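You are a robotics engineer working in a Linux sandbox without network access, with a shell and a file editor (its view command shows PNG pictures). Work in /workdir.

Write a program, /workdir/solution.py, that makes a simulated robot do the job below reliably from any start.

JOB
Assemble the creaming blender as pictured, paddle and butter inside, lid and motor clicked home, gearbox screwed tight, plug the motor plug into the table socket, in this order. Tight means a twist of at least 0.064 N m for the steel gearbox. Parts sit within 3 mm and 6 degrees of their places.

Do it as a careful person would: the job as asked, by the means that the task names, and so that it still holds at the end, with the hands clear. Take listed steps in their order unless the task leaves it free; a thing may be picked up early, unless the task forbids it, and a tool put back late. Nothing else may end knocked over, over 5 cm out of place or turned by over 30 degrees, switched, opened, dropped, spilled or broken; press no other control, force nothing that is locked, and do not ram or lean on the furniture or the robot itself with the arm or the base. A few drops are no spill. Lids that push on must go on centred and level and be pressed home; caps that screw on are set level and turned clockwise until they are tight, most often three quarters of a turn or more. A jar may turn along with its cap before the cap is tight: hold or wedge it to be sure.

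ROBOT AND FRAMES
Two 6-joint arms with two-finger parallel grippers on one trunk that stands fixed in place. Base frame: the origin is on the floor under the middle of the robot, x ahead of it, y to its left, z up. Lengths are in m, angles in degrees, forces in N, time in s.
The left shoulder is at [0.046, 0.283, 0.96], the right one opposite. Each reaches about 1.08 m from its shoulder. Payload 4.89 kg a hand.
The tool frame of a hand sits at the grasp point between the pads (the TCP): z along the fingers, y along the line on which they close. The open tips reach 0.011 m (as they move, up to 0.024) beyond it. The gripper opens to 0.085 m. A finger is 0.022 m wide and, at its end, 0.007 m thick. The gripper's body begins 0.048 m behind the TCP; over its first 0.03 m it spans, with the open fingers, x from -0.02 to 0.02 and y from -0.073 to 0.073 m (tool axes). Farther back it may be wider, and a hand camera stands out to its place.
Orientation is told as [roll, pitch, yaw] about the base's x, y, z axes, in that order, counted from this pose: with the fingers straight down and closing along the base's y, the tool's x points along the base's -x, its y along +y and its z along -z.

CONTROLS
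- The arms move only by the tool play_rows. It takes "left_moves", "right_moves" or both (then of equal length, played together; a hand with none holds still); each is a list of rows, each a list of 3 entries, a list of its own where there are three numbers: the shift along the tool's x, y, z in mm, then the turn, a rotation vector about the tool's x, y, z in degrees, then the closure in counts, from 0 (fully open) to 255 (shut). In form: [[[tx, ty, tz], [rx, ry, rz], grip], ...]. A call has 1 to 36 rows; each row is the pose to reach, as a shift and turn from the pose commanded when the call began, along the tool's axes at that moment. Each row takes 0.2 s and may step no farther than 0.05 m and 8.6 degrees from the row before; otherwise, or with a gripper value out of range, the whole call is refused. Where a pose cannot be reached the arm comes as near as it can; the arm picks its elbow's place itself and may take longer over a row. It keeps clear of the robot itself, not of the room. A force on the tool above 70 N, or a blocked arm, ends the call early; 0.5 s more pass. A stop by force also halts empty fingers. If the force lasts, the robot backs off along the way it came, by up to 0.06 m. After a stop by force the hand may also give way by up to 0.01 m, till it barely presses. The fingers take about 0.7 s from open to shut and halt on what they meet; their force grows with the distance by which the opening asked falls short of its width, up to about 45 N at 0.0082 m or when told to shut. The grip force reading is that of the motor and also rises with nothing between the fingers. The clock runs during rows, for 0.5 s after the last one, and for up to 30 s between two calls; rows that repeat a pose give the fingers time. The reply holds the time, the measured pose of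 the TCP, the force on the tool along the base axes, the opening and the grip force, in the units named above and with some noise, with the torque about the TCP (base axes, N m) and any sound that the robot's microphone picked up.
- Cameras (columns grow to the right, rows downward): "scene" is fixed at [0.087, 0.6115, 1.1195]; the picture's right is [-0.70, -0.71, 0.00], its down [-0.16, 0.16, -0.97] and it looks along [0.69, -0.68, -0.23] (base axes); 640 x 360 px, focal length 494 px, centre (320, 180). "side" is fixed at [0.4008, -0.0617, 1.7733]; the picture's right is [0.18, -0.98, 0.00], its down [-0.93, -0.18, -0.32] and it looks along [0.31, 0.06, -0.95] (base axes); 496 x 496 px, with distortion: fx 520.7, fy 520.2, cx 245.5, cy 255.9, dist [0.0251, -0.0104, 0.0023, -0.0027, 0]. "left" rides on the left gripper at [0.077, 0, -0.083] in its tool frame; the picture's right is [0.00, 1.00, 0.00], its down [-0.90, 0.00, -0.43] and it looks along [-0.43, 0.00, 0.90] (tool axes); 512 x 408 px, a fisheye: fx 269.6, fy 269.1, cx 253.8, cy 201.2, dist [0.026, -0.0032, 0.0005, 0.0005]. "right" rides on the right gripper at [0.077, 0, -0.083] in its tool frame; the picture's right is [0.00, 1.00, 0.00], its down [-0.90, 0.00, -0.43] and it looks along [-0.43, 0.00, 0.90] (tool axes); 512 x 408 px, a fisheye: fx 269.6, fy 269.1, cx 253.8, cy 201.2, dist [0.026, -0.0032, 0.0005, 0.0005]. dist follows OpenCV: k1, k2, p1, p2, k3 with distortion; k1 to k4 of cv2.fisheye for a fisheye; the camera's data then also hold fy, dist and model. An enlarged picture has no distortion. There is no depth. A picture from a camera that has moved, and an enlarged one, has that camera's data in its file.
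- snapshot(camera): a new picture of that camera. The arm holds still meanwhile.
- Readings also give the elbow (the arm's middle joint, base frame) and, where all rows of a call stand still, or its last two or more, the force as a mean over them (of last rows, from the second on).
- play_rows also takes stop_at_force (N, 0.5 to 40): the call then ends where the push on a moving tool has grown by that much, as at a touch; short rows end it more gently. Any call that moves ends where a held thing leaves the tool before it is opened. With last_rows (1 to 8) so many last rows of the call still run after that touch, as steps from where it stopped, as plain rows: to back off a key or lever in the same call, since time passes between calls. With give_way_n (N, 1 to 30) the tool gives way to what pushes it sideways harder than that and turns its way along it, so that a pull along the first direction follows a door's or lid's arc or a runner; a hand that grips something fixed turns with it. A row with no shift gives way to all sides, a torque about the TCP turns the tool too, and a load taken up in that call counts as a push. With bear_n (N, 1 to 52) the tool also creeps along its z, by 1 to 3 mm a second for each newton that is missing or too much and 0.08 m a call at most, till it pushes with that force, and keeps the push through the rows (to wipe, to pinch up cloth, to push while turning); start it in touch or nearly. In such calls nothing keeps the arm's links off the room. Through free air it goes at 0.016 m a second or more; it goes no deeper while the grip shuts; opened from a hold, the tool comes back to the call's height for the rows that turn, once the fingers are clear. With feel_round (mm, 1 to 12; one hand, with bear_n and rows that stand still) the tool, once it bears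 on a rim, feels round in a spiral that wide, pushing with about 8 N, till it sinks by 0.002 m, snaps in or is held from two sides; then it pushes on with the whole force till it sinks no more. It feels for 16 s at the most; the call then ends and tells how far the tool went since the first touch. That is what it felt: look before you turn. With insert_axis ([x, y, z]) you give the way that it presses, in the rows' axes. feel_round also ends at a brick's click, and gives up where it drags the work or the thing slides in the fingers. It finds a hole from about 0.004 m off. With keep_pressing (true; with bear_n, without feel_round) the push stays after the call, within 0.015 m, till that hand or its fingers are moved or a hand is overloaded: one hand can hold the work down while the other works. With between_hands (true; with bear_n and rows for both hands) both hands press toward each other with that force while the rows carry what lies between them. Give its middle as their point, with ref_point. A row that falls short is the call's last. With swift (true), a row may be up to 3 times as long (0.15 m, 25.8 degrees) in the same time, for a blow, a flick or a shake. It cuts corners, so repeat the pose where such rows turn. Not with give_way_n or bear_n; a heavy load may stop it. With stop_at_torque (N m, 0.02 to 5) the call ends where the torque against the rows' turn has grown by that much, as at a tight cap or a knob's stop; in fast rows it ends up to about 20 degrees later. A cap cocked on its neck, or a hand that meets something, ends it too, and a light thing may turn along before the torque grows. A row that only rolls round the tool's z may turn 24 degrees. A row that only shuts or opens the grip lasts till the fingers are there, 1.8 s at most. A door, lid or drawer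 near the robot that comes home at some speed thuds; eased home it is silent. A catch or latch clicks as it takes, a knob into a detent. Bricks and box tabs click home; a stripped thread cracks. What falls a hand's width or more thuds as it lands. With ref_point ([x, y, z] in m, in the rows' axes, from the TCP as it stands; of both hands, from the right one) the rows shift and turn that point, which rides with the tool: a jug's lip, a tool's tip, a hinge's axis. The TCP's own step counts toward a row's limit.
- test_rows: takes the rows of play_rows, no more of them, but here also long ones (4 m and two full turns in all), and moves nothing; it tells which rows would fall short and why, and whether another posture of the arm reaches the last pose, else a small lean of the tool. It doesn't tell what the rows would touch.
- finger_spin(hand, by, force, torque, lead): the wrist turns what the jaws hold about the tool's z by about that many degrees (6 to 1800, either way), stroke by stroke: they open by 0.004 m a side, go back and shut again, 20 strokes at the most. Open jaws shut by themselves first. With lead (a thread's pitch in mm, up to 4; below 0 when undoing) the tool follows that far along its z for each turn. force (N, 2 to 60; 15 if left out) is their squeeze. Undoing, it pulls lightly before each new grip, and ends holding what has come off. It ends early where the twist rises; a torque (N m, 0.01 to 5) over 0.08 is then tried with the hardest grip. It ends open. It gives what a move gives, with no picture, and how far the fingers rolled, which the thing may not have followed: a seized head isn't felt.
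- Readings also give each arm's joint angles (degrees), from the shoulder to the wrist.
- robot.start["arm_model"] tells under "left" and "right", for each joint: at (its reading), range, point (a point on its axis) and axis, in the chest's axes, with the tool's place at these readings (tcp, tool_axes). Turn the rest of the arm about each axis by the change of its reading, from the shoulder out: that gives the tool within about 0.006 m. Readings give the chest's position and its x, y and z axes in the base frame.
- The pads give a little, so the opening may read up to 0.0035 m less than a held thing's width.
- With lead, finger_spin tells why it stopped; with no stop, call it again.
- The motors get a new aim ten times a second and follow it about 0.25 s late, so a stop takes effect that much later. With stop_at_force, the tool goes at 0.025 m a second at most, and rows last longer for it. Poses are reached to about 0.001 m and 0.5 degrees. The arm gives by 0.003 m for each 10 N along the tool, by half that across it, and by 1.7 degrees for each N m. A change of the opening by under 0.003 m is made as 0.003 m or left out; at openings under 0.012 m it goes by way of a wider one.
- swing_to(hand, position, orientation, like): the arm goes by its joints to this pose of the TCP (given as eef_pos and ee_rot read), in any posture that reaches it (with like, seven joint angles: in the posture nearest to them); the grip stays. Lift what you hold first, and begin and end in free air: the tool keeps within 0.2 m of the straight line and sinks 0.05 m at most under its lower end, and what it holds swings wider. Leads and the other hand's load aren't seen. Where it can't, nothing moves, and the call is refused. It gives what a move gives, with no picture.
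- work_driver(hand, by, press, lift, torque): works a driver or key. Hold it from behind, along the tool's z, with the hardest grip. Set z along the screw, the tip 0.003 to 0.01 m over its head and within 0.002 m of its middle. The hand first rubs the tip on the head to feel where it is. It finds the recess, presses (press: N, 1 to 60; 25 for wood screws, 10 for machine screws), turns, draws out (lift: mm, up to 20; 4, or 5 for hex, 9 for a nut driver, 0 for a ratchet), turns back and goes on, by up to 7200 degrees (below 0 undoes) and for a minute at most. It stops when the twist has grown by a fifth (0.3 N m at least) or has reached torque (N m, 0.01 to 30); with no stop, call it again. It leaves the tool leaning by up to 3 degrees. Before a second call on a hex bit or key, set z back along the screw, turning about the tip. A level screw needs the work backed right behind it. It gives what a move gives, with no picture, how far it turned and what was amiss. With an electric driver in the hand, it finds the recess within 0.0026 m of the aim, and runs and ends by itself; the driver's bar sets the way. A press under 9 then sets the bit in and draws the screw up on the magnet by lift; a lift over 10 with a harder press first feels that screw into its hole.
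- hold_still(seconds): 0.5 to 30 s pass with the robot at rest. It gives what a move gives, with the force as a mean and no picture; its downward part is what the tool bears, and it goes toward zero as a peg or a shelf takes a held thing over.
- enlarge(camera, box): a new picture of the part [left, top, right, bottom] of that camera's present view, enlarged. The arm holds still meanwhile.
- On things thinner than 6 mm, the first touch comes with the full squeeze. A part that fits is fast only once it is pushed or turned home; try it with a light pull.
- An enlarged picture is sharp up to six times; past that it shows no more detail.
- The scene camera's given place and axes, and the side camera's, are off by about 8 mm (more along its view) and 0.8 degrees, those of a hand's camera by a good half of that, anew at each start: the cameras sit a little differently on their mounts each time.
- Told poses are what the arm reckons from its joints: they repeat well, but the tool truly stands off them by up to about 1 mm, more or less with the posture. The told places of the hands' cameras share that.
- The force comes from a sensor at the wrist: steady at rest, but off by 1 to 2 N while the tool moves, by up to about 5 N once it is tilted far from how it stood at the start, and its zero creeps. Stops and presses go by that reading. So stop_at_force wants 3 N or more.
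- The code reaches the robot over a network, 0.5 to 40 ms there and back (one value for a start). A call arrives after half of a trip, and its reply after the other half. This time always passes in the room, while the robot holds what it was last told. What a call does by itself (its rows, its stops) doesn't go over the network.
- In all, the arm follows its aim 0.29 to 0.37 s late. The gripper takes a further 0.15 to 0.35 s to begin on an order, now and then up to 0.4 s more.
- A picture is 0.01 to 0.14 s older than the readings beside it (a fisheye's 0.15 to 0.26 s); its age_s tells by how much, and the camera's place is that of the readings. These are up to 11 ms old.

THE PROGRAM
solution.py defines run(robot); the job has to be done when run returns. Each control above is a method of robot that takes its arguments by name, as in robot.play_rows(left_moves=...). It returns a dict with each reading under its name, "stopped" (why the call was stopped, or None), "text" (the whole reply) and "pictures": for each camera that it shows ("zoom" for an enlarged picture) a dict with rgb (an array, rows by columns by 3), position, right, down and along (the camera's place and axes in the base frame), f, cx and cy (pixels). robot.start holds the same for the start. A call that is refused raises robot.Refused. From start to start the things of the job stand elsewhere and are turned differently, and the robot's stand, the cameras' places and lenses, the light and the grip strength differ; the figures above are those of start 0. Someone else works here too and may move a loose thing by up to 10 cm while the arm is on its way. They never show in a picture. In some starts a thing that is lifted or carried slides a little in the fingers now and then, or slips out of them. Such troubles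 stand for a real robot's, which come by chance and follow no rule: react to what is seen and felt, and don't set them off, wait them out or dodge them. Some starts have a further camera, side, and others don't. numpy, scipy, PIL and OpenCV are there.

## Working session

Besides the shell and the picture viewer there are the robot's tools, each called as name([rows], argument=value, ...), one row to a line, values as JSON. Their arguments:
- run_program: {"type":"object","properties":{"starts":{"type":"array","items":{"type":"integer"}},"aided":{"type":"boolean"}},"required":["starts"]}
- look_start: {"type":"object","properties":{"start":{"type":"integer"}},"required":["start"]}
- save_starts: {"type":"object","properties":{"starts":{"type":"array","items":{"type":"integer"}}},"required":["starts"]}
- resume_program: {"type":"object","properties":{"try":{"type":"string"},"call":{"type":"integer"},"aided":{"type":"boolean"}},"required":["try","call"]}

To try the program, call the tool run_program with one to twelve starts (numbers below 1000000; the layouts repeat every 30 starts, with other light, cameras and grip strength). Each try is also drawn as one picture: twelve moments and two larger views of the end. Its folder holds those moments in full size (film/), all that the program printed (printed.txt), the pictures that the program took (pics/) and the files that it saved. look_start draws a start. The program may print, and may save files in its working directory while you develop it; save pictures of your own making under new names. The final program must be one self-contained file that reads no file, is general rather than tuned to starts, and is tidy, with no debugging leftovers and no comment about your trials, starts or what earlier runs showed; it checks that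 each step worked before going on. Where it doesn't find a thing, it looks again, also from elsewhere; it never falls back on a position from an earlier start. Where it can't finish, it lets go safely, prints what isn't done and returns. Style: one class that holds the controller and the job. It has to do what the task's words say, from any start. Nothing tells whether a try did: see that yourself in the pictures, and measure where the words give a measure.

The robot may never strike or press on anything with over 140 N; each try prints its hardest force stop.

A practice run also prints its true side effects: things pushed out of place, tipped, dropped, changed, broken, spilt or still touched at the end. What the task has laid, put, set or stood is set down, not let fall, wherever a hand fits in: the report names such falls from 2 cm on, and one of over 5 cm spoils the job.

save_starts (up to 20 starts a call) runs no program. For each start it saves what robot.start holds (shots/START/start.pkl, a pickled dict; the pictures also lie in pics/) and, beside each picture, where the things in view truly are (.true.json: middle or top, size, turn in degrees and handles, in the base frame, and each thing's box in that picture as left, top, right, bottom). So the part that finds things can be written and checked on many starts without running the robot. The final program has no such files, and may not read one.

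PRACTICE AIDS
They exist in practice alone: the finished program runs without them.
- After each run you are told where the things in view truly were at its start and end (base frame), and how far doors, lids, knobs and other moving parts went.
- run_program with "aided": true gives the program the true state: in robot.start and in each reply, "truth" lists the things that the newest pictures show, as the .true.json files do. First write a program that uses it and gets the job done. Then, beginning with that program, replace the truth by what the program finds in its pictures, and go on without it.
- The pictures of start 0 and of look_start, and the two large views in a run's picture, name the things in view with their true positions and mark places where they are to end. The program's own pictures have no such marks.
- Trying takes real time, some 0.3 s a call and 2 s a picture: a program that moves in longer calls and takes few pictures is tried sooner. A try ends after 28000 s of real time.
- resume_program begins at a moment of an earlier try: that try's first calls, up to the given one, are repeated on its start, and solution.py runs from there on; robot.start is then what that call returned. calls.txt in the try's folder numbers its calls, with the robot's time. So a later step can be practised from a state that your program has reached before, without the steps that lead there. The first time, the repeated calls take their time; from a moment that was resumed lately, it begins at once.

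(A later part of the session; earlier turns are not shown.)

```bash
cd /workdir; sed -n 1,480p dev/p4_job.py
```

```text
# ---------------------------------------------------------------- the job

HANDS = dict(left=1, right=-1)
LOOSE = 31 * MM  # the opening that lets go of butter inside the tub
PUSH_GAP = 16 * MM  # between a part and the middle of the fingertips when a push begins
CORD_GAP = 0.16  # how far the fingers draw back from the upright motor, so that its cord slides off them
CUBES = ('butter 1', 'butter 2')
PARTS = ('tub', 'socket', 'holder', 'lid', 'gearbox', 'motor', 'plug', 'paddle', *CUBES)

# Where the left hand looks at the table from (x, y, z, yaw, tilt), and where it waits. The right hand mirrors it.
SURVEY = [(0.70, 0.20, 1.05, 0, 25), (0.68, 0.27, 1.06, 0, 0), (0.78, 0.17, 1.06, 65, 0),
          (0.80, 0.24, 1.06, -60, 20), (0.82, 0.20, 1.06, -100, -10), (0.86, 0.22, 1.06, -160, 0)]
ASIDE = [(0, 0, 0, 0, 0), (-0.08, -0.03, -0.02, 10, 0), (0.01, 0.08, 0, -15, 8)]
WAITING = (0.47, 0.42, 1.08, 0, 0)

# The places over the table at which one hand may pass a part to the other.
OFFERS = [(x, y, z) for x in (0.66, 0.76) for y in (-0.04, 0.08) for z in (0.15, 0.22, 0.3)]


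def station(hand, x, y, z, yaw, tilt):
    return pose([x, HANDS[hand] * y, z]) @ turn(Z, HANDS[hand] * yaw) @ turn(Y, -tilt) @ DOWN


def kind(name):
    return name.split()[0]


def require(condition, trouble):
    if not condition:
        raise RuntimeError(trouble)


class Assembler:
    """Moves the two arms and does the job. What goes wrong raises RuntimeError, and the step is tried again."""

    def __init__(self, robot):
        self.robot = robot
        self.troubles = (RuntimeError, LookupError, ValueError, robot.Refused)
        self.reading = dict(robot.start)
        self.arms = {hand: arm_geometry(robot.start['arm_model'][hand], np.array(robot.start['chest position']))
                     for hand in HANDS}
        self.lenses = {hand: dict(robot.start['pictures'][hand]) for hand in HANDS}
        self.cameras = {hand: between(self.tool(hand), camera_pose(self.lenses[hand])) for hand in HANDS}
        self.corrections = {}  # from told to true camera poses, in the tool's frame
        self.openings = dict.fromkeys(HANDS, OPEN)
        self.hand = 'left'  # the hand at work
        self.held = self.in_hand = self.taken_from = None  # the part it holds, its pose in the hand and before
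        self.grips = None  # the kind of grip in use
        self.clicked = False
        self.table = self.extent = self.bare = self.cords = self.first_survey = self.last_survey = None
        self.walls = np.zeros((0, 3))
        self.misses = 0  # the surveys that did not show all parts
        self.at = {}  # where the parts are
        self.gone = {}  # where a close look did not find them
        self.stack = ['tub']  # the parts that are in or on the tub

    # ---- the robot

    def call(self, control, **arguments):
        reply = getattr(self.robot, control)(**arguments)
        self.reading.update(reply)
        sounds = reply['text'].partition('heard')[2].partition('\n')[0]
        self.clicked |= 'snap' in sounds or 'click' in sounds
        return reply

    def tool(self, hand=None):
        hand = hand or self.hand
        angles = Rotation.from_euler('xyz', self.reading[hand + '_ee_rot'], degrees=True)
        return pose(self.reading[hand + '_eef_pos'], angles.as_matrix()) @ DOWN

    def play(self, paths, **options):
        """One call that takes each hand through its poses. Returns why it stopped, if it did."""
        for hand, path in paths.items():
            moves, closure = between(self.tool(hand), path), round(255 * (1 - self.openings[hand] / OPEN))
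            options[hand + '_moves'] = [[shift, spun, closure] for shift, spun
                                        in zip((place(moves) / MM).tolist(), rotvec(moves).tolist())]
        stopped = self.call('play_rows', **options)['stopped']
        if self.held:
            width = self.grips.width
            self.check_hold('left the tool' not in (stopped or '')
                            and self.reading[self.hand + '_width'] > max(width - 7 * MM, width / 2))
        return stopped

    def follow(self, paths, step=0.04, **options):
        """Follows paths of any length to their ends, and comes to rest there."""
        while True:
            paths = {hand: np.vstack([[self.tool(hand)], path]) for hand, path in paths.items()}
            count = int(max(effort(path, step)[-1] for path in paths.values())) + 1
            paths = {hand: spaced(path, count) for hand, path in paths.items()}
            rows = np.minimum(np.arange(min(count + 2, 36)), count - 1)
            stopped = self.play({hand: path[rows] for hand, path in paths.items()}, **options)
            if stopped or count <= 34:
                return stopped
            paths = {hand: path[rows[-1]:] for hand, path in paths.items()}

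    def move(self, *path, step=None):
        stopped = self.follow({self.hand: path}, step or (0.03 if self.held else 0.04))
        require(not stopped, f'the {self.hand} hand was stopped: {stopped}')

    def feel(self, goal, gentle, force=5):
        """Goes straight to a pose, the last stretch gently, unless it touches something. Tells whether it did."""
        way = place(self.tool()) - place(goal)
        if np.linalg.norm(way) > gentle + 5 * MM:
            if self.follow({self.hand: [pose(unit(way) * gentle) @ goal]}, 5 * MM, stop_at_force=force):
                return True
        return gentle > 0 and bool(self.follow({self.hand: [goal]}, 2 * MM, stop_at_force=force))

    def press(self, way, force, **options):
        axis = (way @ self.tool()[:3, :3]).tolist()
        self.play({self.hand: np.array([self.tool()] * 10)}, bear_n=force, insert_axis=axis, **options)

    def set_opening(self, opening, rows=3):
        self.openings[self.hand] = opening
        self.play({self.hand: np.array([self.tool()] * rows)})

    def check_hold(self, holds):
        if not holds:
            lost, self.held = self.held, None
            require(False, f'the {lost} slipped out of the fingers')

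    # ---- room and routes

    def obstacles(self, but=(), cord=False):
        """The surfaces of all that stands on the table, for distance queries, if asked with the hanging cord."""
        skins = [apply(T, SKINS[kind(name)]) for name, T in self.at.items() if name != self.held and name not in but]
        if cord and {'motor', 'socket'} <= set(self.at) and self.held != 'motor' and lean(self.at['motor']) < 30:
            top = place(self.at['motor']) + 0.21 * Z
            foot = place(self.at['socket']) + 0.07 * unit(top - place(self.at['socket'])) * [1, 1, 0]
            skins.append(np.linspace(top + ring(55, 0, 16), foot, 25).reshape(-1, 3))
        return cKDTree(np.vstack([self.walls] + skins))

    def balls(self, hand, loaded=True):
        """A hand and what it holds as balls in the tool's frame."""
        if not self.held or hand != self.hand:
            return hand_balls(self.openings[hand])
        load = apply(self.in_hand, SKINS[kind(self.held)])
        load = load[np.unique(np.round(load / 0.008), axis=0, return_index=True)[1]]
        return np.vstack([hand_balls(self.grips.width)] + [np.c_[load, np.full(len(load), 0.004)]] * loaded)

    def room(self, hand, poses, balls, obstacles):
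        """The clearance of hand and arm at each pose, up to 5 cm. The table is known better, so its gap counts more."""
        corners = linkage(self.arms[hand], joints(self.arms[hand], poses)[0])[1]
        links = np.hstack([corners[:, :-1] + np.diff(corners, axis=1) * share for share in (0.4, 0.6, 0.8, 1)])
        centres, radii = np.hstack([apply(poses, balls[:, :3]), links]), np.r_[balls[:, 3], [0.05] * links.shape[1]]
        near = obstacles.query(centres, distance_upper_bound=0.1)[0] - radii
        return np.minimum(np.minimum(near, 4 * (centres[..., 2] - radii - self.table)).min(1), 0.05)

    def strain(self, hand, poses, balls, obstacles):
        """How awkward each of an array of tool poses is: infinite where it is out of reach or touches something."""
        cost, good = np.full(poses.shape[:-2], np.inf), reaches(self.arms[hand], poses)
        good &= (poses[..., 2, :3] @ balls[:, :3].T - balls[:, 3]).min(-1) + poses[..., 2, 3] > self.table
        if good.any():
            q, slack = joints(self.arms[hand], poses[good])
            room = self.room(hand, poses[good], balls, obstacles)
            cost[good] = np.where(room > 2 * MM, 4 * np.exp(-room / 0.012) + 0.4 * np.exp(-slack / 0.02)
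                                  + 0.3 * (q[:, 0] / 50) ** 2 + 0.3 * ((q[:, 4] - 90) / 60) ** 2
                                  + 0.2 * (q[:, 5] / 170) ** 4, np.inf)
        return cost

    def raised(self, hand, poses, height):
        """Poses lifted until nothing of hand and load is under a height, and drawn in to stay within reach."""
        balls, arm = self.balls(hand), self.arms[hand]
        lowest = (apply(poses, balls[:, :3])[..., 2] - balls[:, 3]).min(-1)
        poses = pose(np.outer(np.maximum(height - lowest, 0), Z)) @ poses
        for _ in range(3):
            inward = unit((arm['base'] - place(poses)) * [1, 1, 0])
            poses = pose(inward * np.maximum(0.005 - joints(arm, poses)[1], 0)[:, None]) @ poses
        return poses

    def route(self, hand, goal):
        """The lowest clear way to a pose: up, across by the joints, and down."""
        arm, ends, balls = self.arms[hand], np.array([self.tool(hand), goal]), self.balls(hand)
        if self.table is None:
            return linkage(arm, np.linspace(*joints(arm, ends)[0], 30))[0]
        solid, with_cord, best = self.obstacles(), self.obstacles(cord=True), (np.inf, None, None)
        for height in [0] * int(effort(ends, 1)[-1] < 0.16) + [0.11, 0.16, 0.22, 0.28, 0.35, 0.42]:
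            across = linkage(arm, np.linspace(*joints(arm, self.raised(hand, ends, self.table + height))[0], 30))[0]
            path = np.vstack([ends[:1], self.raised(hand, across, self.table + height), ends[1:]])
            probes, run = np.vstack([ends[:1], spaced(path, 40)]), np.linspace(0, effort(path, 1)[-1], 41)
            rooms = np.array([self.room(hand, probes, balls, obstacles) for obstacles in (solid, with_cord)])
            wanted = np.minimum(np.minimum(rooms[:, :1] + 0.1 * run, rooms[:, -1:] + 0.1 * run[::-1]), 0.035)
            lack = np.maximum(wanted - 3 * MM - rooms, 0).max(1) @ [3, 1]
            best = min(best, (lack + 0.01 * height, path, rooms[0]), key=lambda option: option[0])
            if not lack:
                break
        _, path, room = best
        if room[1:].min() < min(room[0], room[-1], 0.015) - 0.002 or best[0] > 0.02: self.log('tight route', np.round(room[[0, room.argmin(), -1]], 4), room.argmin(), round(best[0], 3))  # DEV
        require(room.min() > min(room[0], 0) - 5 * MM, f'the {hand} hand has no clear way')
        return path

    def travel(self, goal):
        self.move(*self.route(self.hand, goal))

    def use(self, hand):
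        """Makes a hand the one at work, and sends the other to wait."""
        for other in set(HANDS) - {hand}:
            if gap(self.tool(other), station(other, *WAITING)) > 0.02:
                self.hand, self.openings[other] = other, OPEN
                self.travel(station(other, *WAITING))
        self.hand = hand

    # ---- looking

    def view(self, hand, tool):
        """The camera's data for a pose of its hand."""
        return dict(self.lenses[hand], eye=tool @ self.corrections[hand] @ self.cameras[hand])

    def picture(self, hand, points=None):
        """A picture from a hand: the whole view, or the part that shows some points."""
        tool = self.tool(hand)
        if points is None:
            picture = self.call('snapshot', camera=hand)['pictures'][hand]
        else:
            size = np.array(self.lenses[hand]['rgb'].shape[1::-1])
            pixels = np.clip(project(self.view(hand, tool), points), 0, size)
            middle, half = (pixels.max(0) + pixels.min(0)) / 2, np.ptp(pixels, axis=0).max() / 2 + 22
            box = np.clip([middle - half, middle + half], 0, size).astype(int).ravel().tolist()
            picture = self.call('enlarge', camera=hand, box=box)['pictures']['zoom']
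        eye = tool @ self.corrections.get(hand, pose()) @ between(tool, camera_pose(picture))
        return dict(picture, eye=eye, tool=tool, hand=hand)

    def cover(self, tool, loaded=True):
        """The balls with which the hand at work hides things from its camera."""
        balls = self.balls(self.hand, loaded)
        balls = balls[balls[:, 2] > -0.09]
        return np.c_[apply(tool, balls[:, :3]), balls[:, 3] + MM]

    def survey(self):
        """Pictures of the table from all the stations that are clear. After a miss the stations lie elsewhere."""
        self.openings = dict.fromkeys(HANDS, OPEN)
        pictures = []
        for view in np.add(SURVEY, ASIDE[self.misses % len(ASIDE)]):
            goals = {hand: station(hand, *view) for hand in HANDS}
            if self.table is not None:
                obstacles = self.obstacles(cord=True)
                goals = {hand: goal for hand, goal in goals.items()
                         if self.room(hand, goal[None], hand_balls(OPEN), obstacles)[0] > 0.03}
            if goals:
                stopped = self.follow({hand: self.route(hand, goal) for hand, goal in goals.items()})
                require(not stopped, f'the survey was stopped: {stopped}')
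                pictures += [self.picture(hand) for hand in goals]
        self.follow({hand: self.route(hand, station(hand, *WAITING)) for hand in HANDS})
        return pictures

    def map_table(self, pictures):
        """Calibrates the cameras, then finds the table's height by the tub's rim, its extent and what stands on it."""
        for hand in set(HANDS) - set(self.corrections):
            own = [picture for picture in pictures if picture['hand'] == hand]
            mount = calibrate(own)
            self.corrections[hand] = self.cameras[hand] @ mount @ np.linalg.inv(self.cameras[hand])
            for picture in own:
                picture['eye'] = picture['eye'] @ mount
        anywhere = np.ones(FIELD.shape[:2], bool)
        score, x, y, _, height = max(
            (*likely_places(SHAPES['tub'], pose(), {85: grain(level(pictures, z + 0.085))}, 0, anywhere, 1)[0], z)
            for z in np.arange(0.68, 0.81, 0.01))
        tub, quality = fit(SHAPES['tub'], pose([x, y, height]), pictures, (4, 4, 8, 0, 0, 0))
        require(quality > SURE['tub'], 'the tub was not found')
        self.table, self.first_survey = tub[2, 3], pictures
        self.extent = table_top(pictures, self.table)[1]

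    def put(self, name, T):
        """Notes where a part is. The parts of the stack move together."""
        if name in self.stack and name in self.at:
            shift = pose(place(T) - place(self.at[name]))
            self.at.update({other: shift @ self.at[other] for other in self.stack})
        self.at[name] = pose(place(T)) if name == 'tub' else T

    def taken(self, margin, but=()):
        """The cells on which the parts stand."""
        return np.any([footprint(apply(T, SKINS[kind(name)]), margin) for name, T in self.at.items()
                       if name not in but and name != self.held] + [self.extent & False], 0)

    def others(self, where=True):
        """The corners of the large things on the table that are no parts."""
        return things(where & self.extent & ~self.bare & ~self.taken(0.014))

    def map_boards(self):
        """Notes the boards that lean at the back of the table, well behind the socket."""
        back = self.at['socket'][:3, 0]
        boards = self.others((FIELD - place(self.at['socket'])[:2]) @ back[:2] > 0.17)
        self.walls = np.vstack([self.walls] + [wall(corners, self.table, back) for corners in boards])

    def guesses(self, name, pictures, last, near):
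        """Poses at which a part may lie, the likeliest first, each with its rank and the play in its turn.

        Away from its last pose, it is sought where the table differs from how it first looked. After a miss, it is
        sought anywhere.
        """
        model, rests = SHAPES[kind(name)], RESTS[kind(name)]
        free = self.extent & ~self.taken(0, [name, 'holder'] + self.stack * (kind(name) == 'butter'))
        if name == 'paddle':
            free &= cv2.erode(self.extent.astype(np.uint8), disc(0.014)).astype(bool) & ~self.taken(0.012, [name])
            if last is None and self.misses % 2 == 0:
                for corners in self.others():
                    free &= ~footprint(corners, 0.012)
        if kind(name) == 'butter':
            tones = np.nan_to_num(level(pictures, self.table + 0.03))
            free &= (tones[..., 1] - tones[..., 2] > 0.07) & (tones[..., 1] > 0)
        searches = [(self.table, free, *rest) for rest in rests]
        if name in SEATS and 'tub' in self.at:
            seated = self.table + SEATS[name]
            if name in self.stack:
                searches = [(seated, free | self.taken(0, set(self.at) - set(self.stack)), pose(), *rests[0][1:])]
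            elif name == self.due():
                searches.append((seated, around(self.at['tub'], 0.02), pose(), *rests[0][1:]))
        found = []
        if name == 'plug' and last is not None and 'socket' in self.at:
            found += [(0, self.at['socket'] @ pose(-out * X) @ PLUGGED, 0) for out in (3 * MM, 12 * MM)]
        for foot, allowed, rest, heights, span in searches:
            edge_maps, known = {height: grain(level(pictures, foot + height * MM)) for height in heights}, None
            if near or last is not None and self.misses % 2 == 0:
                elsewhere = ~footprint(apply(last, SKINS[kind(name)]), 0.01)
                known = {height: grain(level(self.first_survey, foot + height * MM)) * elsewhere for height in heights}
            if name == 'paddle' and lean(rest) < 10:
                allowed = allowed & (posts(pictures, foot, 8 * MM, (0.028, 0.044, 0.06)) > 0.24)
            places = likely_places(model, rest, edge_maps, span, allowed & (not near or around(last, 0.15)), 20, known)
            flips = [0] if span < 360 else [0, 90, 180, 270] if name == 'gearbox' else [0, 180]
            found += [(rank, pose([x, y, foot]) @ turn(Z, yaw + flip) @ rest, 8 * (span > 0))
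                      for rank, (_, x, y, yaw) in enumerate(places) for flip in flips]
        return sorted(found, key=lambda guess: guess[0])

    def detect(self, name, pictures, last, near=False):
        """Searches pictures for a part, anywhere or near its last pose. Tells whether it was found."""
        best, enough = (0, None), SURE.get(name, 0.36) + (0.09 if near else -0.02 * min(self.misses, 3))
        qs = []  # DEV
        for rank, guess, play in self.guesses(name, pictures, last, near):
            if rank and best[0] > max(0.58 - 0.04 * rank, enough + 0.05):
                break
            T, quality = fit(SHAPES[kind(name)], guess, pictures, (4, 4, 1.5, 0, 0, play), count=140 if near else 60)
            quality -= 0.1 * (name in self.gone and gap(T, self.gone[name]) < 0.02)
            best = max(best, (quality, T), key=lambda option: option[0])
            qs.append(quality)  # DEV
        self.log('detect', name, len(qs), np.round(sorted(qs)[::-1][:4], 2), np.argmax(qs + [0]), best[0] and round(lean(best[1])))  # DEV
        if best[0] > enough:
            self.put(name, best[1])
        return best[0] > enough

    def find_parts(self):
        """Surveys the table and notes where the stack and all loose parts are. Returns those that it missed."""
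        self.last_survey = pictures = self.survey()
        if self.table is None:
            self.map_table(pictures)
        self.bare = table_top(pictures, self.table)[0] & self.extent
        self.cords = cv2.dilate(bright_lines(level(pictures, self.table + 3 * MM), 0.1).astype(np.uint8), disc(0.008))
        before, self.at = self.at, {name: T for name, T in self.at.items() if name in self.stack + ['socket']}
        sought = [self.sight('tub')] + [name for name in PARTS if name not in self.stack + list(self.at)]
        missing = [name for name in sought if not self.detect(name, pictures, before.get(name)) and name != 'holder']
        self.at = {**before, **self.at}
        self.misses += bool(missing)
        if not len(self.walls) and not self.unknown():
            self.map_boards()
        return missing

    def unknown(self):
        """The parts that were not seen yet."""
        return [name for name in PARTS if name not in self.at and name != 'holder']

    def due(self):
        """The part that goes on the stack next."""
        return next((name for name in ('paddle', 'lid', 'gearbox', 'motor') if name not in self.stack), None)

    def sight(self, name):
        """The part by which a part is seen best: for the tub, the one that covers it."""
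        return [part for part in self.stack if part in ('tub', 'lid', 'gearbox')][-1] if name == 'tub' else name

    def viewpoint(self, name, near):
        """A pose close to a given one, from which the camera sees much of a part."""
        ahead = unit(np.cross(near[:3, 1], Z))
        shifts = np.array([up * Z + far * ahead for up in (0, 0.04, 0.08, 0.13)
                           for far in (0, 0.04, -0.04, 0.08, -0.08, 0.13, -0.13)])
        poses = pose(shifts) @ near
        points = outline(SHAPES[kind(name)], self.at[name], place(self.view(self.hand, near)['eye']), 60)[0]
        seen = np.array([in_view(self.view(self.hand, T), points, self.cover(T)).mean() for T in poses])
        strain = self.strain(self.hand, poses, self.balls(self.hand), self.obstacles())
        return poses[np.argmax(seen - 1.5 * np.linalg.norm(shifts, axis=1) - 0.1 * np.minimum(strain, 100))]

    def measure(self, name, picture=None):
        """Refines a part's pose by a close picture. Tells whether it was there."""
        model, T = SHAPES[kind(name)], self.at[name]
        picture = picture or self.picture(self.hand, apply(T, SKINS[kind(name)]))
        yaw = 6 * (kind(name) in ('paddle', 'butter', 'plug', 'socket') or 45 < lean(T) < 135)
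        rocks = [0] if name in self.stack + ['socket'] else [dict(plug=5, motor=1).get(name, 0), 8]
        fits = [fit(model, T, [picture], (3, 3, 1 + rock / 3, rock, rock, yaw), cover=self.cover(picture['tool']))
                for rock in rocks]
        T, quality = fits[-1 if fits[-1][1] > fits[0][1] + 0.08 else 0]
        self.log('measure', name, T, quality, picture)  # DEV
        there = quality > SURE.get(name, 0.33)
        if there:
            self.put(name, T)
        return there

    def look_around(self, name):
        """Searches the surroundings of a part's place from two heights. Tells whether it was found."""
        pictures = [self.picture(self.hand)]
        self.travel(self.raised(self.hand, pose(0.07 * Z) @ self.tool()[None], self.table + 0.12)[0])
        return self.detect(name, pictures + [self.picture(self.hand)], self.at[name], near=True)

    def locate(self, name, near):
        """Measures a part from near a pose. If it is gone, searches for it and returns False."""
        self.travel(self.viewpoint(name, near))
        if self.measure(name):
            return True
        before = self.at[name]
        if not self.look_around(name):
            require(not self.held, f'the {name} is not where it was')
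            if name not in self.stack:
                self.gone[name] = before
            missing = self.find_parts()
            found = self.detect(name, self.last_survey, self.at[name]) if name in self.stack else name not in missing
            require(found, f'the {name} was not found')
        return gap(self.at[name], before) < 3 * MM and np.linalg.norm(rotvec(between(before, self.at[name]))) < 5

    def measure_held(self, also=np.zeros((0, 3))):
        """Measures how the part lies in the fingers, which let it slide and swing in the plane of their pads.

        Returns the picture, which shows some more points too.
        """
        tool, model = self.tool(), SHAPES[kind(self.held)]
        picture = self.picture(self.hand, np.vstack([apply(tool @ self.in_hand, SKINS[kind(self.held)]), also]))
        soft, cover, quality = kind(self.held) == 'butter', self.cover(tool, False), -1
        starts = [(2.5, slide, swing) for slide in (0, 0.012, 0.024) for swing in (0, 15, -15, 30, -30, 45, -45)]
        for k, slide, swing in [(1, 0, 0)] + starts[:1 if soft else None]:
            found = fit(model, pose(-slide * Z) @ tool @ turn(Y, swing) @ self.in_hand, [picture],
                        ((0.4 if soft else 3) * k, 0.7, 3 * k, 1, 3 * k, 1), 0.005 * k, axes=tool, cover=cover)
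            if found[1] > quality + 0.04:
                T, quality = found
            if quality > 0.56:
                break
        self.log('held', self.held, T, quality, picture)  # DEV
        if soft:
            _, green, blue = sample(picture['rgb'], project(picture, apply(T, model['middle'][None, None])))[0, 0]
            self.check_hold(green > 1.45 * blue)
        require(quality > 0.33, f'the {self.held} lies askew in the fingers')
        self.in_hand = between(tool, T)
        return picture

    # ---- taking and placing

    def seat_costs(self, hand, name, tools, opening, way=None, back=0.05):
        """How awkward it is to come to tool poses from above or along a way, and to leave them along the fingers."""
        if kind(name) == 'butter' and way is not None:
            tools, opening = pose(0.035 * Z) @ tools, LOOSE
        balls, obstacles = hand_balls(opening), self.obstacles([name])
        cost = self.strain(hand, tools, balls, obstacles)
        good = np.isfinite(cost)
        stages = [pose(back * (Z if way is None else -way)) @ tools[good], tools[good] @ pose(-back * Z)]
        if name == 'motor' and way is not None:
            stages.append(tools[good] @ pose(-CORD_GAP * Z))
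        for stage in stages:
            cost[good] = np.maximum(cost[good], self.strain(hand, stage, balls, obstacles))
        return cost

    def placing_costs(self, hand, name, grips, goals, way, extra=0):
        """For each hold, how awkward the best of some goals is."""
        costs = self.seat_costs(hand, name, goals[:, None] @ grips.holds, grips.opening, way)
        return (costs + np.reshape(extra, (-1, 1))).min(0)

    def choose_grip(self, name, grips, goals=None, way=None, extra=0):
        """The best hand, turn and hold for taking a part, if need be to one of some poses, or None."""
        best = (np.inf, None)
        for hand in HANDS:
            cost = self.seat_costs(hand, name, self.at[name] @ grips.turns[:, None] @ grips.holds, grips.opening)
            cost += np.linspace(0, 1, len(grips.holds)) + 0.1 * (hand != self.hand)
            cost += 0.3 * np.abs(grips.turns[:, None, 2, 1] > 0)
            if goals is not None and np.isfinite(cost).any():
                cost += self.placing_costs(hand, name, grips, goals, way, extra)
            i, j = np.unravel_index(cost.argmin(), cost.shape)
            best = min(best, (cost[i, j], (hand, grips.turns[i], grips.holds[j])), key=lambda option: option[0])
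        self.log('grip', name, round(best[0], 2), best[1] and (best[1][0], np.round(joints(self.arms[best[1][0]], self.at[name] @ best[1][1] @ best[1][2])[0]), round(180 - lean(self.at[name] @ best[1][1] @ best[1][2]))))  # DEV
        return best[1]

    def choose_goal(self, goals, way=None, extra=0):
        """The number of the pose to which the held part is brought most easily."""
        arm, tools = self.arms[self.hand], goals @ np.linalg.inv(self.in_hand)
        cost = self.seat_costs(self.hand, self.held, tools, self.grips.opening, way) + extra
        cost += np.abs(joints(arm, tools)[0] - joints(arm, self.tool())[0]).sum(1) / 800
        require(np.isfinite(cost.min()), f'the {self.held} cannot be brought to its place in this grip')
```

```bash
cd /workdir; sed -n 481,960p dev/p4_job.py
```

```text
        return cost.argmin()

    def grasp(self, name, grips, turned_by, hold, back=0.05):
        """Comes to a part along the fingers and closes them on it."""
        tool, self.openings[self.hand] = self.at[name] @ turned_by @ hold, grips.opening
        self.travel(tool @ pose(-back * Z))
        if self.feel(tool, 0) and np.linalg.norm(place(tool) - place(self.tool())) > 4 * MM:
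            self.move(self.tool() @ pose(-back * Z))
            require(False, f'the fingers met something on their way to the {name}')
        if kind(name) == 'butter':
            self.pinch(grips.width)
        else:
            self.set_opening(max(grips.width - 14 * MM, 0))
        found = self.reading[self.hand + '_width']
        self.log('grasp', name, found, self.reading[self.hand + '_grip_force'])  # DEV
        if abs(found - grips.width) > 3 * MM:
            self.let_go(grips.opening, back)
            require(False, f'the fingers did not close well on the {name}')
        self.held, self.grips = name, grips
        self.in_hand = np.linalg.inv(turned_by @ hold if name == 'paddle' else hold)
        self.taken_from = tool @ self.in_hand

    def pinch(self, width):
        """Closes on something soft in short steps, just until the fingers feel it."""
        for squeeze in (1 * MM, 1.35 * MM):
            self.set_opening(width - squeeze + 3.4 * MM, 5)
            self.set_opening(width - squeeze, 6)
            if self.reading[self.hand + '_grip_force'] > 0.6:
                break

    def let_go(self, opening=None, back=0.05):
        self.held = None
        self.set_opening(opening or self.grips.opening)
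        self.move(self.tool() @ pose(-back * Z), step=0.02)

    def take(self, name, grips, goals=lambda: None, way=None, extra=0):
        """Picks a part up so that it can go to one of the poses that goals() gives. Tells whether a grip allows it."""
        for _ in range(4):
            choice = self.choose_grip(name, grips, goals(), way, extra)
            if not choice:
                return False
            hand, turned_by, hold = choice
            self.use(hand)
            self.openings[hand] = grips.opening
            if self.locate(name, self.at[name] @ turned_by @ hold @ pose(-0.05 * Z)):
                self.grasp(name, grips, turned_by, hold)
                in_socket = name == 'plug' and gap(self.at[name], self.at['socket'] @ PLUGGED) < 0.02
                in_socket &= self.at[name][2, 3] > self.table + 0.025
                self.move(pose(0.05 * (-self.at['socket'][:3, 0] if in_socket else Z)) @ self.tool(), step=0.015)
                self.log('lifted', self.reading[hand + '_force'], self.reading[hand + '_wrist_torque'], np.round((self.tool() @ self.in_hand)[:3, 2], 2))  # DEV
                return True
        require(False, f'the {name} could not be measured')

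    def set_down(self, goals, extra=0):
        """Sets the held part down on the table, at the best of some poses."""
        name, T = self.held, goals[self.choose_goal(goals, None, extra)]
        aim = lambda height: pose(height * Z) @ T @ np.linalg.inv(self.in_hand)
        self.travel(aim(0.04))
        try:
            self.measure_held()
        except RuntimeError:
            require(self.held, f'the {name} was lost on the way')
        self.move(aim(0.04))
        self.feel(aim(-4 * MM), 0.014)
        self.put(name, self.tool() @ self.in_hand)
        self.let_go()

    def spots(self, name, wish):
        """Poses on bare spots of the table for a part, and how poorly each suits. wish(poses) adds to that."""
        free = (self.bare | footprint(apply(self.at[name], SKINS[kind(name)]), 0.02)) & self.extent
        free &= ~self.taken(0, self.stack if name == 'tub' else [name])
        space = cv2.distanceTransform(free.astype(np.uint8), cv2.DIST_L2, 3) * GRID
        room = cv2.distanceTransform((free | ~self.extent).astype(np.uint8), cv2.DIST_L2, 3) * GRID
        places = FIELD[::8, ::8][space[::8, ::8] > 0.02]
        rests = dict(motor=ROUND[::2] @ RESTS['motor'][1][0], plug=ROUND[::2], paddle=ROUND[:18:3])
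        poses = products(pose(np.c_[places, np.full(len(places), self.table)]), rests.get(name, pose()[None]))
        under = cells(apply(poses, SKINS[kind(name)][::17]))
        cost = 3 * np.exp(-room[under].min(1) / 0.03) + 3 * self.cords[under].max(1) + wish(poses)
        cost[space[under].min(1) < 4 * MM] = np.inf
        turns = pose()[None] if name in rests else ROUND[::2]
        best = np.argsort(cost)[:200 // len(turns)]
        require(np.isfinite(cost[best]).any(), f'there is no free spot for the {name}')
        return products(poses[best], turns), np.repeat(cost[best], len(turns))

    def handy(self, name):
        """Tells for poses of a part on the table how poorly it could be taken on from there."""
        middle, socket = pose([0.72, 0, 0]), self.at['socket']
        if name == 'motor':
            return lambda T: 4 * gap(T @ pose(0.25 * Z), socket) + 4 * gap(T @ pose(0.08 * Z), middle) + T[:, 0, 2]
        if name == 'plug':
            return lambda T: 6 * gap(T, socket @ pose(-0.13 * X)) - 1.5 * T[:, :3, 0] @ socket[:3, 0]
        return lambda T: 6 * gap(T, middle)

    def shift(self, name, wish):
        """Moves a part to a bare spot of the table, or pushes it free if no grip gets at it."""
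        goals, extra = self.spots(name, wish)
        if self.take(name, MOVING[kind(name)], lambda: goals, None, extra):
            self.set_down(goals, extra)
        else:
            self.nudge(name, wish)

    def plan_push(self, name, wish):
        """The hand, the first pose and the shift of the push that gives a part the most room."""
        skin, balls = apply(self.at[name], SKINS[kind(name)]), hand_balls(0)
        everything, others = self.obstacles(), self.obstacles(self.stack if name == 'tub' else [name])
        middle, best = skin.mean(0) * [1, 1, 0], (np.inf, None)
        for along in ROUND[::2]:
            way, side = along[:3, :2].T
            shifts = np.outer(np.arange(0, 0.11, 0.01), way)
            swept = skin[::5] + shifts[:, None]
            clear = others.query(swept, distance_upper_bound=0.1)[0].min(1)
            free = np.cumprod((clear > min(clear[0], 5 * MM) - 2 * MM) & self.extent[cells(swept)].all(1))
            gain = np.where(free, 8 * np.exp(-clear / 0.025) + wish(pose(shifts) @ self.at[name]), np.inf)[2:]
            for height in [h for h in (0.005, 0.014, 0.035, 0.048) if h < np.ptp(skin[:, 2]) - 5 * MM and free[2]]:
                met = skin[(np.abs((skin - middle) @ side) < 0.011) & (skin[:, 2] > self.table + height)]
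                back = ((met - middle) @ way).min(initial=0) - PUSH_GAP
                tools = pose(middle + back * way + (self.table + height) * Z) @ along @ PUSHES
                shift = shifts[2 + gain.argmin()] + 0.008 * way
                stages = [(tools, everything), (tools @ pose(-0.06 * Z), everything),
                          (pose(shift / 2) @ tools, others), (pose(shift) @ tools, others)]
                for hand in HANDS:
                    cost = np.max([self.strain(hand, poses, balls, near) for poses, near in stages], 0)
                    best = min(best, (gain.min() + cost.min() + 60 * height, (hand, tools[cost.argmin()], shift)),
                               key=lambda option: option[0])
        require(best[1], f'the {name} is out of reach')
        self.log('push', name, round(best[0], 2), best[1][0], place(best[1][1]), best[1][1][:3, 2], best[1][2])  # DEV
        return best[1]

    def nudge(self, name, wish):
        """Pushes a part over the table with the shut fingertips."""
        hand, start, shift = self.plan_push(name, wish)
        self.use(hand)
        self.openings[hand] = OPEN
        if self.locate(self.sight(name), start @ pose(-0.1 * Z)):
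            self.set_opening(0)
            self.travel(start @ pose(-0.06 * Z))
            if not self.feel(start, 0):
                self.feel(pose(shift) @ start, 0, 15)
                pushed = (place(self.tool()) - place(start)) * [1, 1, 0] - 0.008 * unit(shift)
                self.put(name, pose(pushed) @ self.at[name])
                self.move(pose(-5 * MM * unit(shift)) @ self.tool())
            self.move(self.tool() @ pose(-0.1 * Z))
            self.openings[hand] = OPEN
            self.locate(self.sight(name), self.tool())

    def plan_hand_over(self, taker, goals, way):
        """Where the held part is best offered to the other hand, and that hand's turn and hold on it."""
        grips, giving = FITTING[self.held], np.linalg.inv(self.in_hand)
        own, other, obstacles = hand_balls(self.grips.width + 0.016), hand_balls(grips.opening), self.obstacles()
        taking = products(grips.turns, grips.holds)
        apart = np.array([(cdist(points, apply(giving, own[:, :3])) - other[:, 3:] - own[:, 3]).min()
                          for points in apply(taking, other[:, :3])])
        hold_costs = np.where(apart > 3 * MM, 4 * np.exp(-apart / 0.012), np.inf)
        hold_costs += np.tile(self.placing_costs(taker, self.held, grips, goals, way), len(grips.turns))
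        holds = np.argsort(hold_costs)[:60]
        poses = products(pose(np.add(OFFERS, self.table * Z)), pose(R=Rotation.random(500, 0).as_matrix()))

        def costs(hand, tools, balls):
            from_own_side = HANDS[hand] * tools[..., 1, 2] < -0.35
            cost = np.full(from_own_side.shape, np.inf)
            cost[from_own_side] = self.strain(hand, tools[from_own_side], balls, obstacles)
            return cost

        offers = costs(self.hand, poses @ giving, self.balls(self.hand)) + 4 * place(poses)[:, 2]
        best = np.argsort(offers)[:150]
        tools = poses[best, None] @ taking[holds]
        cost = offers[best, None] + hold_costs[holds] + np.maximum(costs(taker, tools, other),
                                                                   costs(taker, tools @ pose(-0.09 * Z), other))
        i, j = np.unravel_index(cost.argmin(), cost.shape)
        self.log('hand over', cost[i, j], apart[holds[j]], np.round(tools[i, j][:3, 2:].T, 2), np.round((poses[best[i]] @ giving)[:3, 2], 2))  # DEV
        require(np.isfinite(cost[i, j]), f'the {self.held} cannot be passed to the other hand')
        turn_number, hold_number = divmod(holds[j], len(grips.holds))
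        return poses[best[i]], grips.turns[turn_number], grips.holds[hold_number]

    def hand_over(self, goals, way):
        """Passes the held part to the other hand, in a grip with which it can go to one of some poses."""
        name, giver, opening = self.held, self.hand, self.grips.opening
        taker, = set(HANDS) - {giver}
        offer, turned_by, hold = self.plan_hand_over(taker, goals, way)
        self.travel(offer @ np.linalg.inv(self.in_hand))
        self.measure_held()
        self.move(offer @ np.linalg.inv(self.in_hand))
        self.at[name], self.hand, self.held = offer, taker, None
        try:
            self.grasp(name, FITTING[name], turned_by, hold, 0.09)
        except RuntimeError:
            self.travel(station(taker, *WAITING))
            self.hand, self.held = giver, name
            raise
        self.hand = giver
        self.let_go(opening, 0.09)
        self.use(taker)
        self.held = name

    def fetch(self, name, goals, way):
        """Gets a part into a hand, in a grip with which it can go to one of the poses that goals() gives."""
        for _ in range(5):
            if self.take(name, FITTING[kind(name)], goals, way):
                return
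            if name not in RIGHTING or lean(self.at[name]) < 45:
                self.shift(name, self.handy(name))
            elif self.take(name, RIGHTING[name]):
                return self.hand_over(goals(), way)
            else:
                self.nudge(name, self.handy(name))
        require(False, f'no grip takes the {name} to its place')

    def line_up(self, base, seats, way, hover, extra=0):
        """Brings the held part to hover before the best of its seats on a base. Returns its pose when home there."""
        sight, located = self.sight(base), False
        best_seat = lambda: seats[self.choose_goal(self.at[base] @ seats, way, extra)]
        aim = lambda: pose(-hover * way) @ self.at[base] @ seat @ np.linalg.inv(self.in_hand)
        for _ in range(9):
            seat = best_seat()
            if not located:
                self.travel(self.viewpoint(sight, pose(-0.035 * way) @ aim()))
                self.measure_held()
                seat = best_seat()
                located = self.locate(sight, aim())
                continue
            self.travel(aim())
            view = self.view(self.hand, self.tool())
            points = outline(SHAPES[sight], self.at[sight], place(view['eye']))[0]
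            seen = in_view(view, points, self.cover(self.tool()))
            picture = self.measure_held(points[seen])
            located = seen.mean() < 0.5 or self.measure(sight, picture)
            off = between(self.tool(), aim())
            if located and np.linalg.norm(place(off)) < 2.5 * MM and np.linalg.norm(rotvec(off)) < 2:
                self.move(aim())
                return self.at[base] @ seat
        require(False, f'the {self.held} could not be lined up with the {sight}')

    def short_of(self, home, way):
        """How far the held part still has to go along a way."""
        return (place(home) - place(self.tool() @ self.in_hand)) @ way

    def insert(self, name, base, seats, hover, play, way=-Z, extra=0):
        """Takes a part and feels it into a seat until it is at most play short of home. Returns its home."""
        self.fetch(name, lambda: self.at[base] @ seats, way)
        for attempt in range(3):
            home = self.line_up(base, seats, way, hover, extra)
            above, self.clicked = self.tool(), False
            self.feel(pose(7 * MM * way) @ home @ np.linalg.inv(self.in_hand), min(hover, 0.032) + 4 * MM)
            self.log('touch', name, round(self.short_of(home, way) / MM, 1))  # DEV
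            if self.short_of(home, way) > play and attempt:
                self.press(way, 10, feel_round=4)
            if -4 * MM < self.short_of(home, way) <= play:
                return home
            self.move(above, step=0.01)
        require(False, f'the {name} does not go into its place')

    def click_home(self, way):
        """Presses the held part until it clicks."""
        for force in (26, 34, 44, 52):
            if not self.clicked:
                self.press(way, force)
                self.log('press', force, self.clicked)  # DEV
        if not self.clicked:
            self.move(pose(-0.03 * way) @ self.tool(), step=0.01)
            require(False, f'the {self.held} did not click')

    def leave(self, name, home):
        """Lets go of a part that is in its place on the stack, and looks whether it stays there."""
        self.at[name] = home
        self.stack.append(name)
        self.let_go(back=CORD_GAP if name == 'motor' else 0.05)
        self.locate(name, self.tool())

    def leave_loose(self, name, home):
        """The same for a part that nothing holds in its place."""
        try:
            self.leave(name, home)
            if name == 'paddle':
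                foot = self.at[name]
                self.locate('tub', self.tool())
                require(gap(foot, self.at['tub']) < 5 * MM, 'the paddle is not on its pin')
        except RuntimeError:
            self.stack.remove(name)
            raise

    # ---- the steps

    def seats(self, name):
        return pose(SEATS[name] * Z) @ ROUND

    def butter_slack(self, poses):
        """The reach to spare, straight down over some poses, of the hand that gets at the butter."""
        cubes = [self.at[name] for name in CUBES if name not in self.stack]
        arm = min(self.arms.values(), key=lambda arm: max(gap(T, pose(arm['base'])) for T in cubes))
        return joints(arm, pose(place(poses) + 0.15 * Z) @ DOWN)[1]

    def reach_into_tub(self):
        """Moves the tub nearer if a hand could not work straight down over it where it stands."""
        tub = self.at['tub']
        if self.butter_slack(tub[None])[0] < 0.015 or (
                'paddle' in self.stack and self.butter_slack(self.at['paddle'] @ BESIDE_BLADES).min() < 0.007):
            wanted = 0.04 if 'paddle' in self.stack else 0.022
            self.shift('tub', lambda T: np.where(self.butter_slack(T) > wanted, 0, np.inf)
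                       + 8 * gap(T, tub) + 5 * gap(T, self.at['socket']))

    def find_all(self):
        if self.unknown():
            self.find_parts()
        require(not self.unknown(), 'not found: ' + ', '.join(self.unknown()))

    def make_room(self):
        """Moves the motor if its cord runs over the tub, and the tub if it stands too far off."""
        if cord_near(self.last_survey, self.at['tub']):
            self.shift('motor', self.handy('motor'))
            self.find_parts()
        self.reach_into_tub()

    def fit_paddle(self):
        """Sets the paddle on its pin, turned so that both sides of its blades are within reach."""
        seats = self.seats('paddle')
        slack = self.butter_slack((self.at['tub'] @ seats)[:, None] @ BESIDE_BLADES).min(1)
        extra = 300 * np.maximum(0.012 - slack, 0)
        self.leave_loose('paddle', self.insert('paddle', 'tub', seats, 0.09, 4 * MM, extra=extra))

    def add_butter(self, name):
        """Sets a cube on the tub's floor, on a free side of the blades."""
        if gap(self.at[name], self.at['tub']) < 0.05:
            return self.stack.append(name)
        self.reach_into_tub()
        seats = BESIDE_BLADES
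        for other in set(CUBES) - {name}:
            if gap(self.at[other], self.at['tub']) < 0.05:
                seats = seats[[np.argmax(gap(self.at['paddle'] @ seats, self.at[other]))]]
        self.fetch(name, lambda: self.at['paddle'] @ seats, -Z)
        home = self.line_up('paddle', seats, -Z, 0.1)
        self.feel(pose(2 * MM * Z) @ home @ np.linalg.inv(self.in_hand), 0.02, 4)
        self.log('touch', name, round(self.short_of(home, -Z) / MM, 1))  # DEV
        if self.short_of(home, -Z) > 0.016:
            self.move(pose(0.1 * Z) @ home @ np.linalg.inv(self.in_hand), step=0.01)
            require(False, f'the {name} does not go down into the tub')
        self.held, self.at[name] = None, home
        self.set_opening(LOOSE)
        self.move(pose(0.1 * Z) @ self.tool(), step=0.015)
        self.travel(self.viewpoint(name, self.tool()))
        require((self.measure(name) or self.look_around(name))
                and gap(self.at[name], self.at['tub']) < 0.05, f'the {name} is not in the tub')
        self.stack.append(name)

    def click_on(self, name, hover, play):
        if name not in self.stack:
            home = self.insert(name, 'tub', self.seats(name), hover, play)
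            self.click_home(-Z)
            self.leave(name, home)

    def set_gearbox(self):
        home = self.insert('gearbox', 'tub', self.seats('gearbox'), 0.045, 6 * MM)
        self.leave_loose('gearbox', pose(3 * MM * Z) @ home)

    def plan_stroke(self, holds, back):
        """The longest run of some holds round the gearbox that there is room for: its length, hand and first hold."""
        tools, strokes = self.at['gearbox'] @ holds, []
        for hand in HANDS:
            free = self.seat_costs(hand, 'gearbox', tools, FITTING['gearbox'].opening, back=back) < 2.5
            runs = [np.argmin(np.r_[np.roll(free, -k)[:-12], False]) for k in range(len(holds))]
            strokes.append((max(runs) + 0.5 * (hand == self.hand), hand, holds[np.argmax(runs)]))
        return max(strokes, key=lambda stroke: stroke[0])

    def tighten_gearbox(self):
        """Turns the gearbox clockwise, stroke by stroke, until the twist rises."""
        holds, back = turn(Z, -np.arange(0, 360, 5)) @ grips((0, 0, 24), 12, 52, [0]), 0.032
        for _ in range(8):
            length, hand, hold = self.plan_stroke(holds, back)
            if length < 8:
                self.nudge('tub', self.handy('tub'))
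                continue
            self.use(hand)
            self.openings[hand] = FITTING['gearbox'].opening
            if not self.locate('gearbox', self.at['gearbox'] @ hold @ pose(-back * Z)):
                continue
            self.grasp('gearbox', FITTING['gearbox'], pose(), hold, back)
            try:
                tight = self.twist(5 * (int(length) - 5))
            finally:
                self.let_go(back=back)
            if tight:
                self.at['gearbox'][2, 3] = self.at['tub'][2, 3] + SEATS['gearbox']
                return
        require(False, 'the gearbox does not get tight')

    def twist(self, degrees):
        """One stroke of at most so many degrees. Tells whether the gearbox held against twice the twist asked for."""
        start, rest = self.tool(), self.reading[self.hand + '_wrist_torque'][2]
        roll = lambda angles, **options: self.play({self.hand: self.tool() @ turn(Z, angles)}, bear_n=4, **options)
        for done in range(0, degrees, 150):
            stopped = roll(np.arange(5, min(degrees - done, 150) + 1, 5), stop_at_torque=0.1)
            self.log('roll', stopped, self.reading[self.hand + '_wrist_torque'], np.round(place(self.tool()) - place(start), 4), heading(self.tool()[:3, 0]) - heading(start[:3, 0]))  # DEV
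            for _ in range(5 * bool(stopped)):
                roll(np.r_[1:5, 4, 4, 4])
                self.log('roll', self.reading[self.hand + '_wrist_torque'], rest)  # DEV
                if self.reading[self.hand + '_wrist_torque'][2] - rest > 0.128:
                    return True
            if stopped:
                break
        return False

    def plug_in(self):
        way, off = self.at['socket'][:3, 0], lambda: place(between(self.at['socket'] @ PLUGGED, self.at['plug']))
        if np.linalg.norm(off()) > 4 * MM:
            home = self.insert('plug', 'socket', PLUGGED[None], 0.028, 14.5 * MM, way)
            self.click_home(way)
            self.at['plug'] = home
            self.let_go()
        self.locate('plug', self.at['plug'] @ FITTING['plug'].holds[0] @ pose(-0.05 * Z))
        require(np.linalg.norm(off()) < 4 * MM, 'the plug is not in the socket')

    def put_away(self):
        """Sets the held part down again: where it came from, or else on a bare spot."""
        goals, extra = self.spots(self.held, self.handy(self.held))
        if self.taken_from[2, 3] < self.table + 0.05:
            goals, extra = np.vstack([goals, [self.taken_from]]), np.r_[extra, extra.min()]
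        self.set_down(goals, extra)

    def recover(self):
        """After a trouble: puts away what is held and looks at everything anew."""
        if self.held:
            self.put_away()
        if self.table is not None:
            self.find_parts()

    def still_stands(self):
        """Whether the blender, seen from where the left hand waits, stands as it was left."""
        self.use('left')
        self.travel(station('left', *WAITING[:3], -45, 40))
        return self.measure('motor')

    def do_job(self):
        steps = [('find the parts', self.find_all),
                 ('make room', self.make_room),
                 ('fit the paddle', self.fit_paddle),
                 ('add the first butter cube', lambda: self.add_butter('butter 1')),
                 ('add the second butter cube', lambda: self.add_butter('butter 2')),
                 ('click the lid on', lambda: self.click_on('lid', 0.035, 4 * MM)),
                 ('set the gearbox on', self.set_gearbox),
                 ('screw the gearbox tight', self.tighten_gearbox),
                 ('click the motor in', lambda: self.click_on('motor', 0.028, 6 * MM)),
                 ('plug the motor in', self.plug_in)]
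        steps = steps[self.first_step:]  # DEV
        while steps and self.attempt(*steps[0]):
            steps.pop(0)
        undone = [label for label, _ in steps]
        try:
            if self.held:
                self.put_away()
            self.use(None)
            if 'motor' in self.stack and not self.still_stands():
                undone.append('leave the blender standing in its place')
        except self.troubles as trouble:
            undone.append(f'draw the hands clear ({trouble})')
        print('Not done: ' + '; '.join(undone) if undone else 'The blender is assembled and plugged in.')

    def attempt(self, label, step):
        """Does a step, with some more tries if it goes wrong. Tells whether it worked."""
        for count in range(8):
            try:
                if count:
                    self.recover()
                step()
                return True
            except self.troubles as trouble:
                print(f'Could not {label}: {trouble}.')
        return False


def run(robot):
    Assembler(robot).do_job()
```

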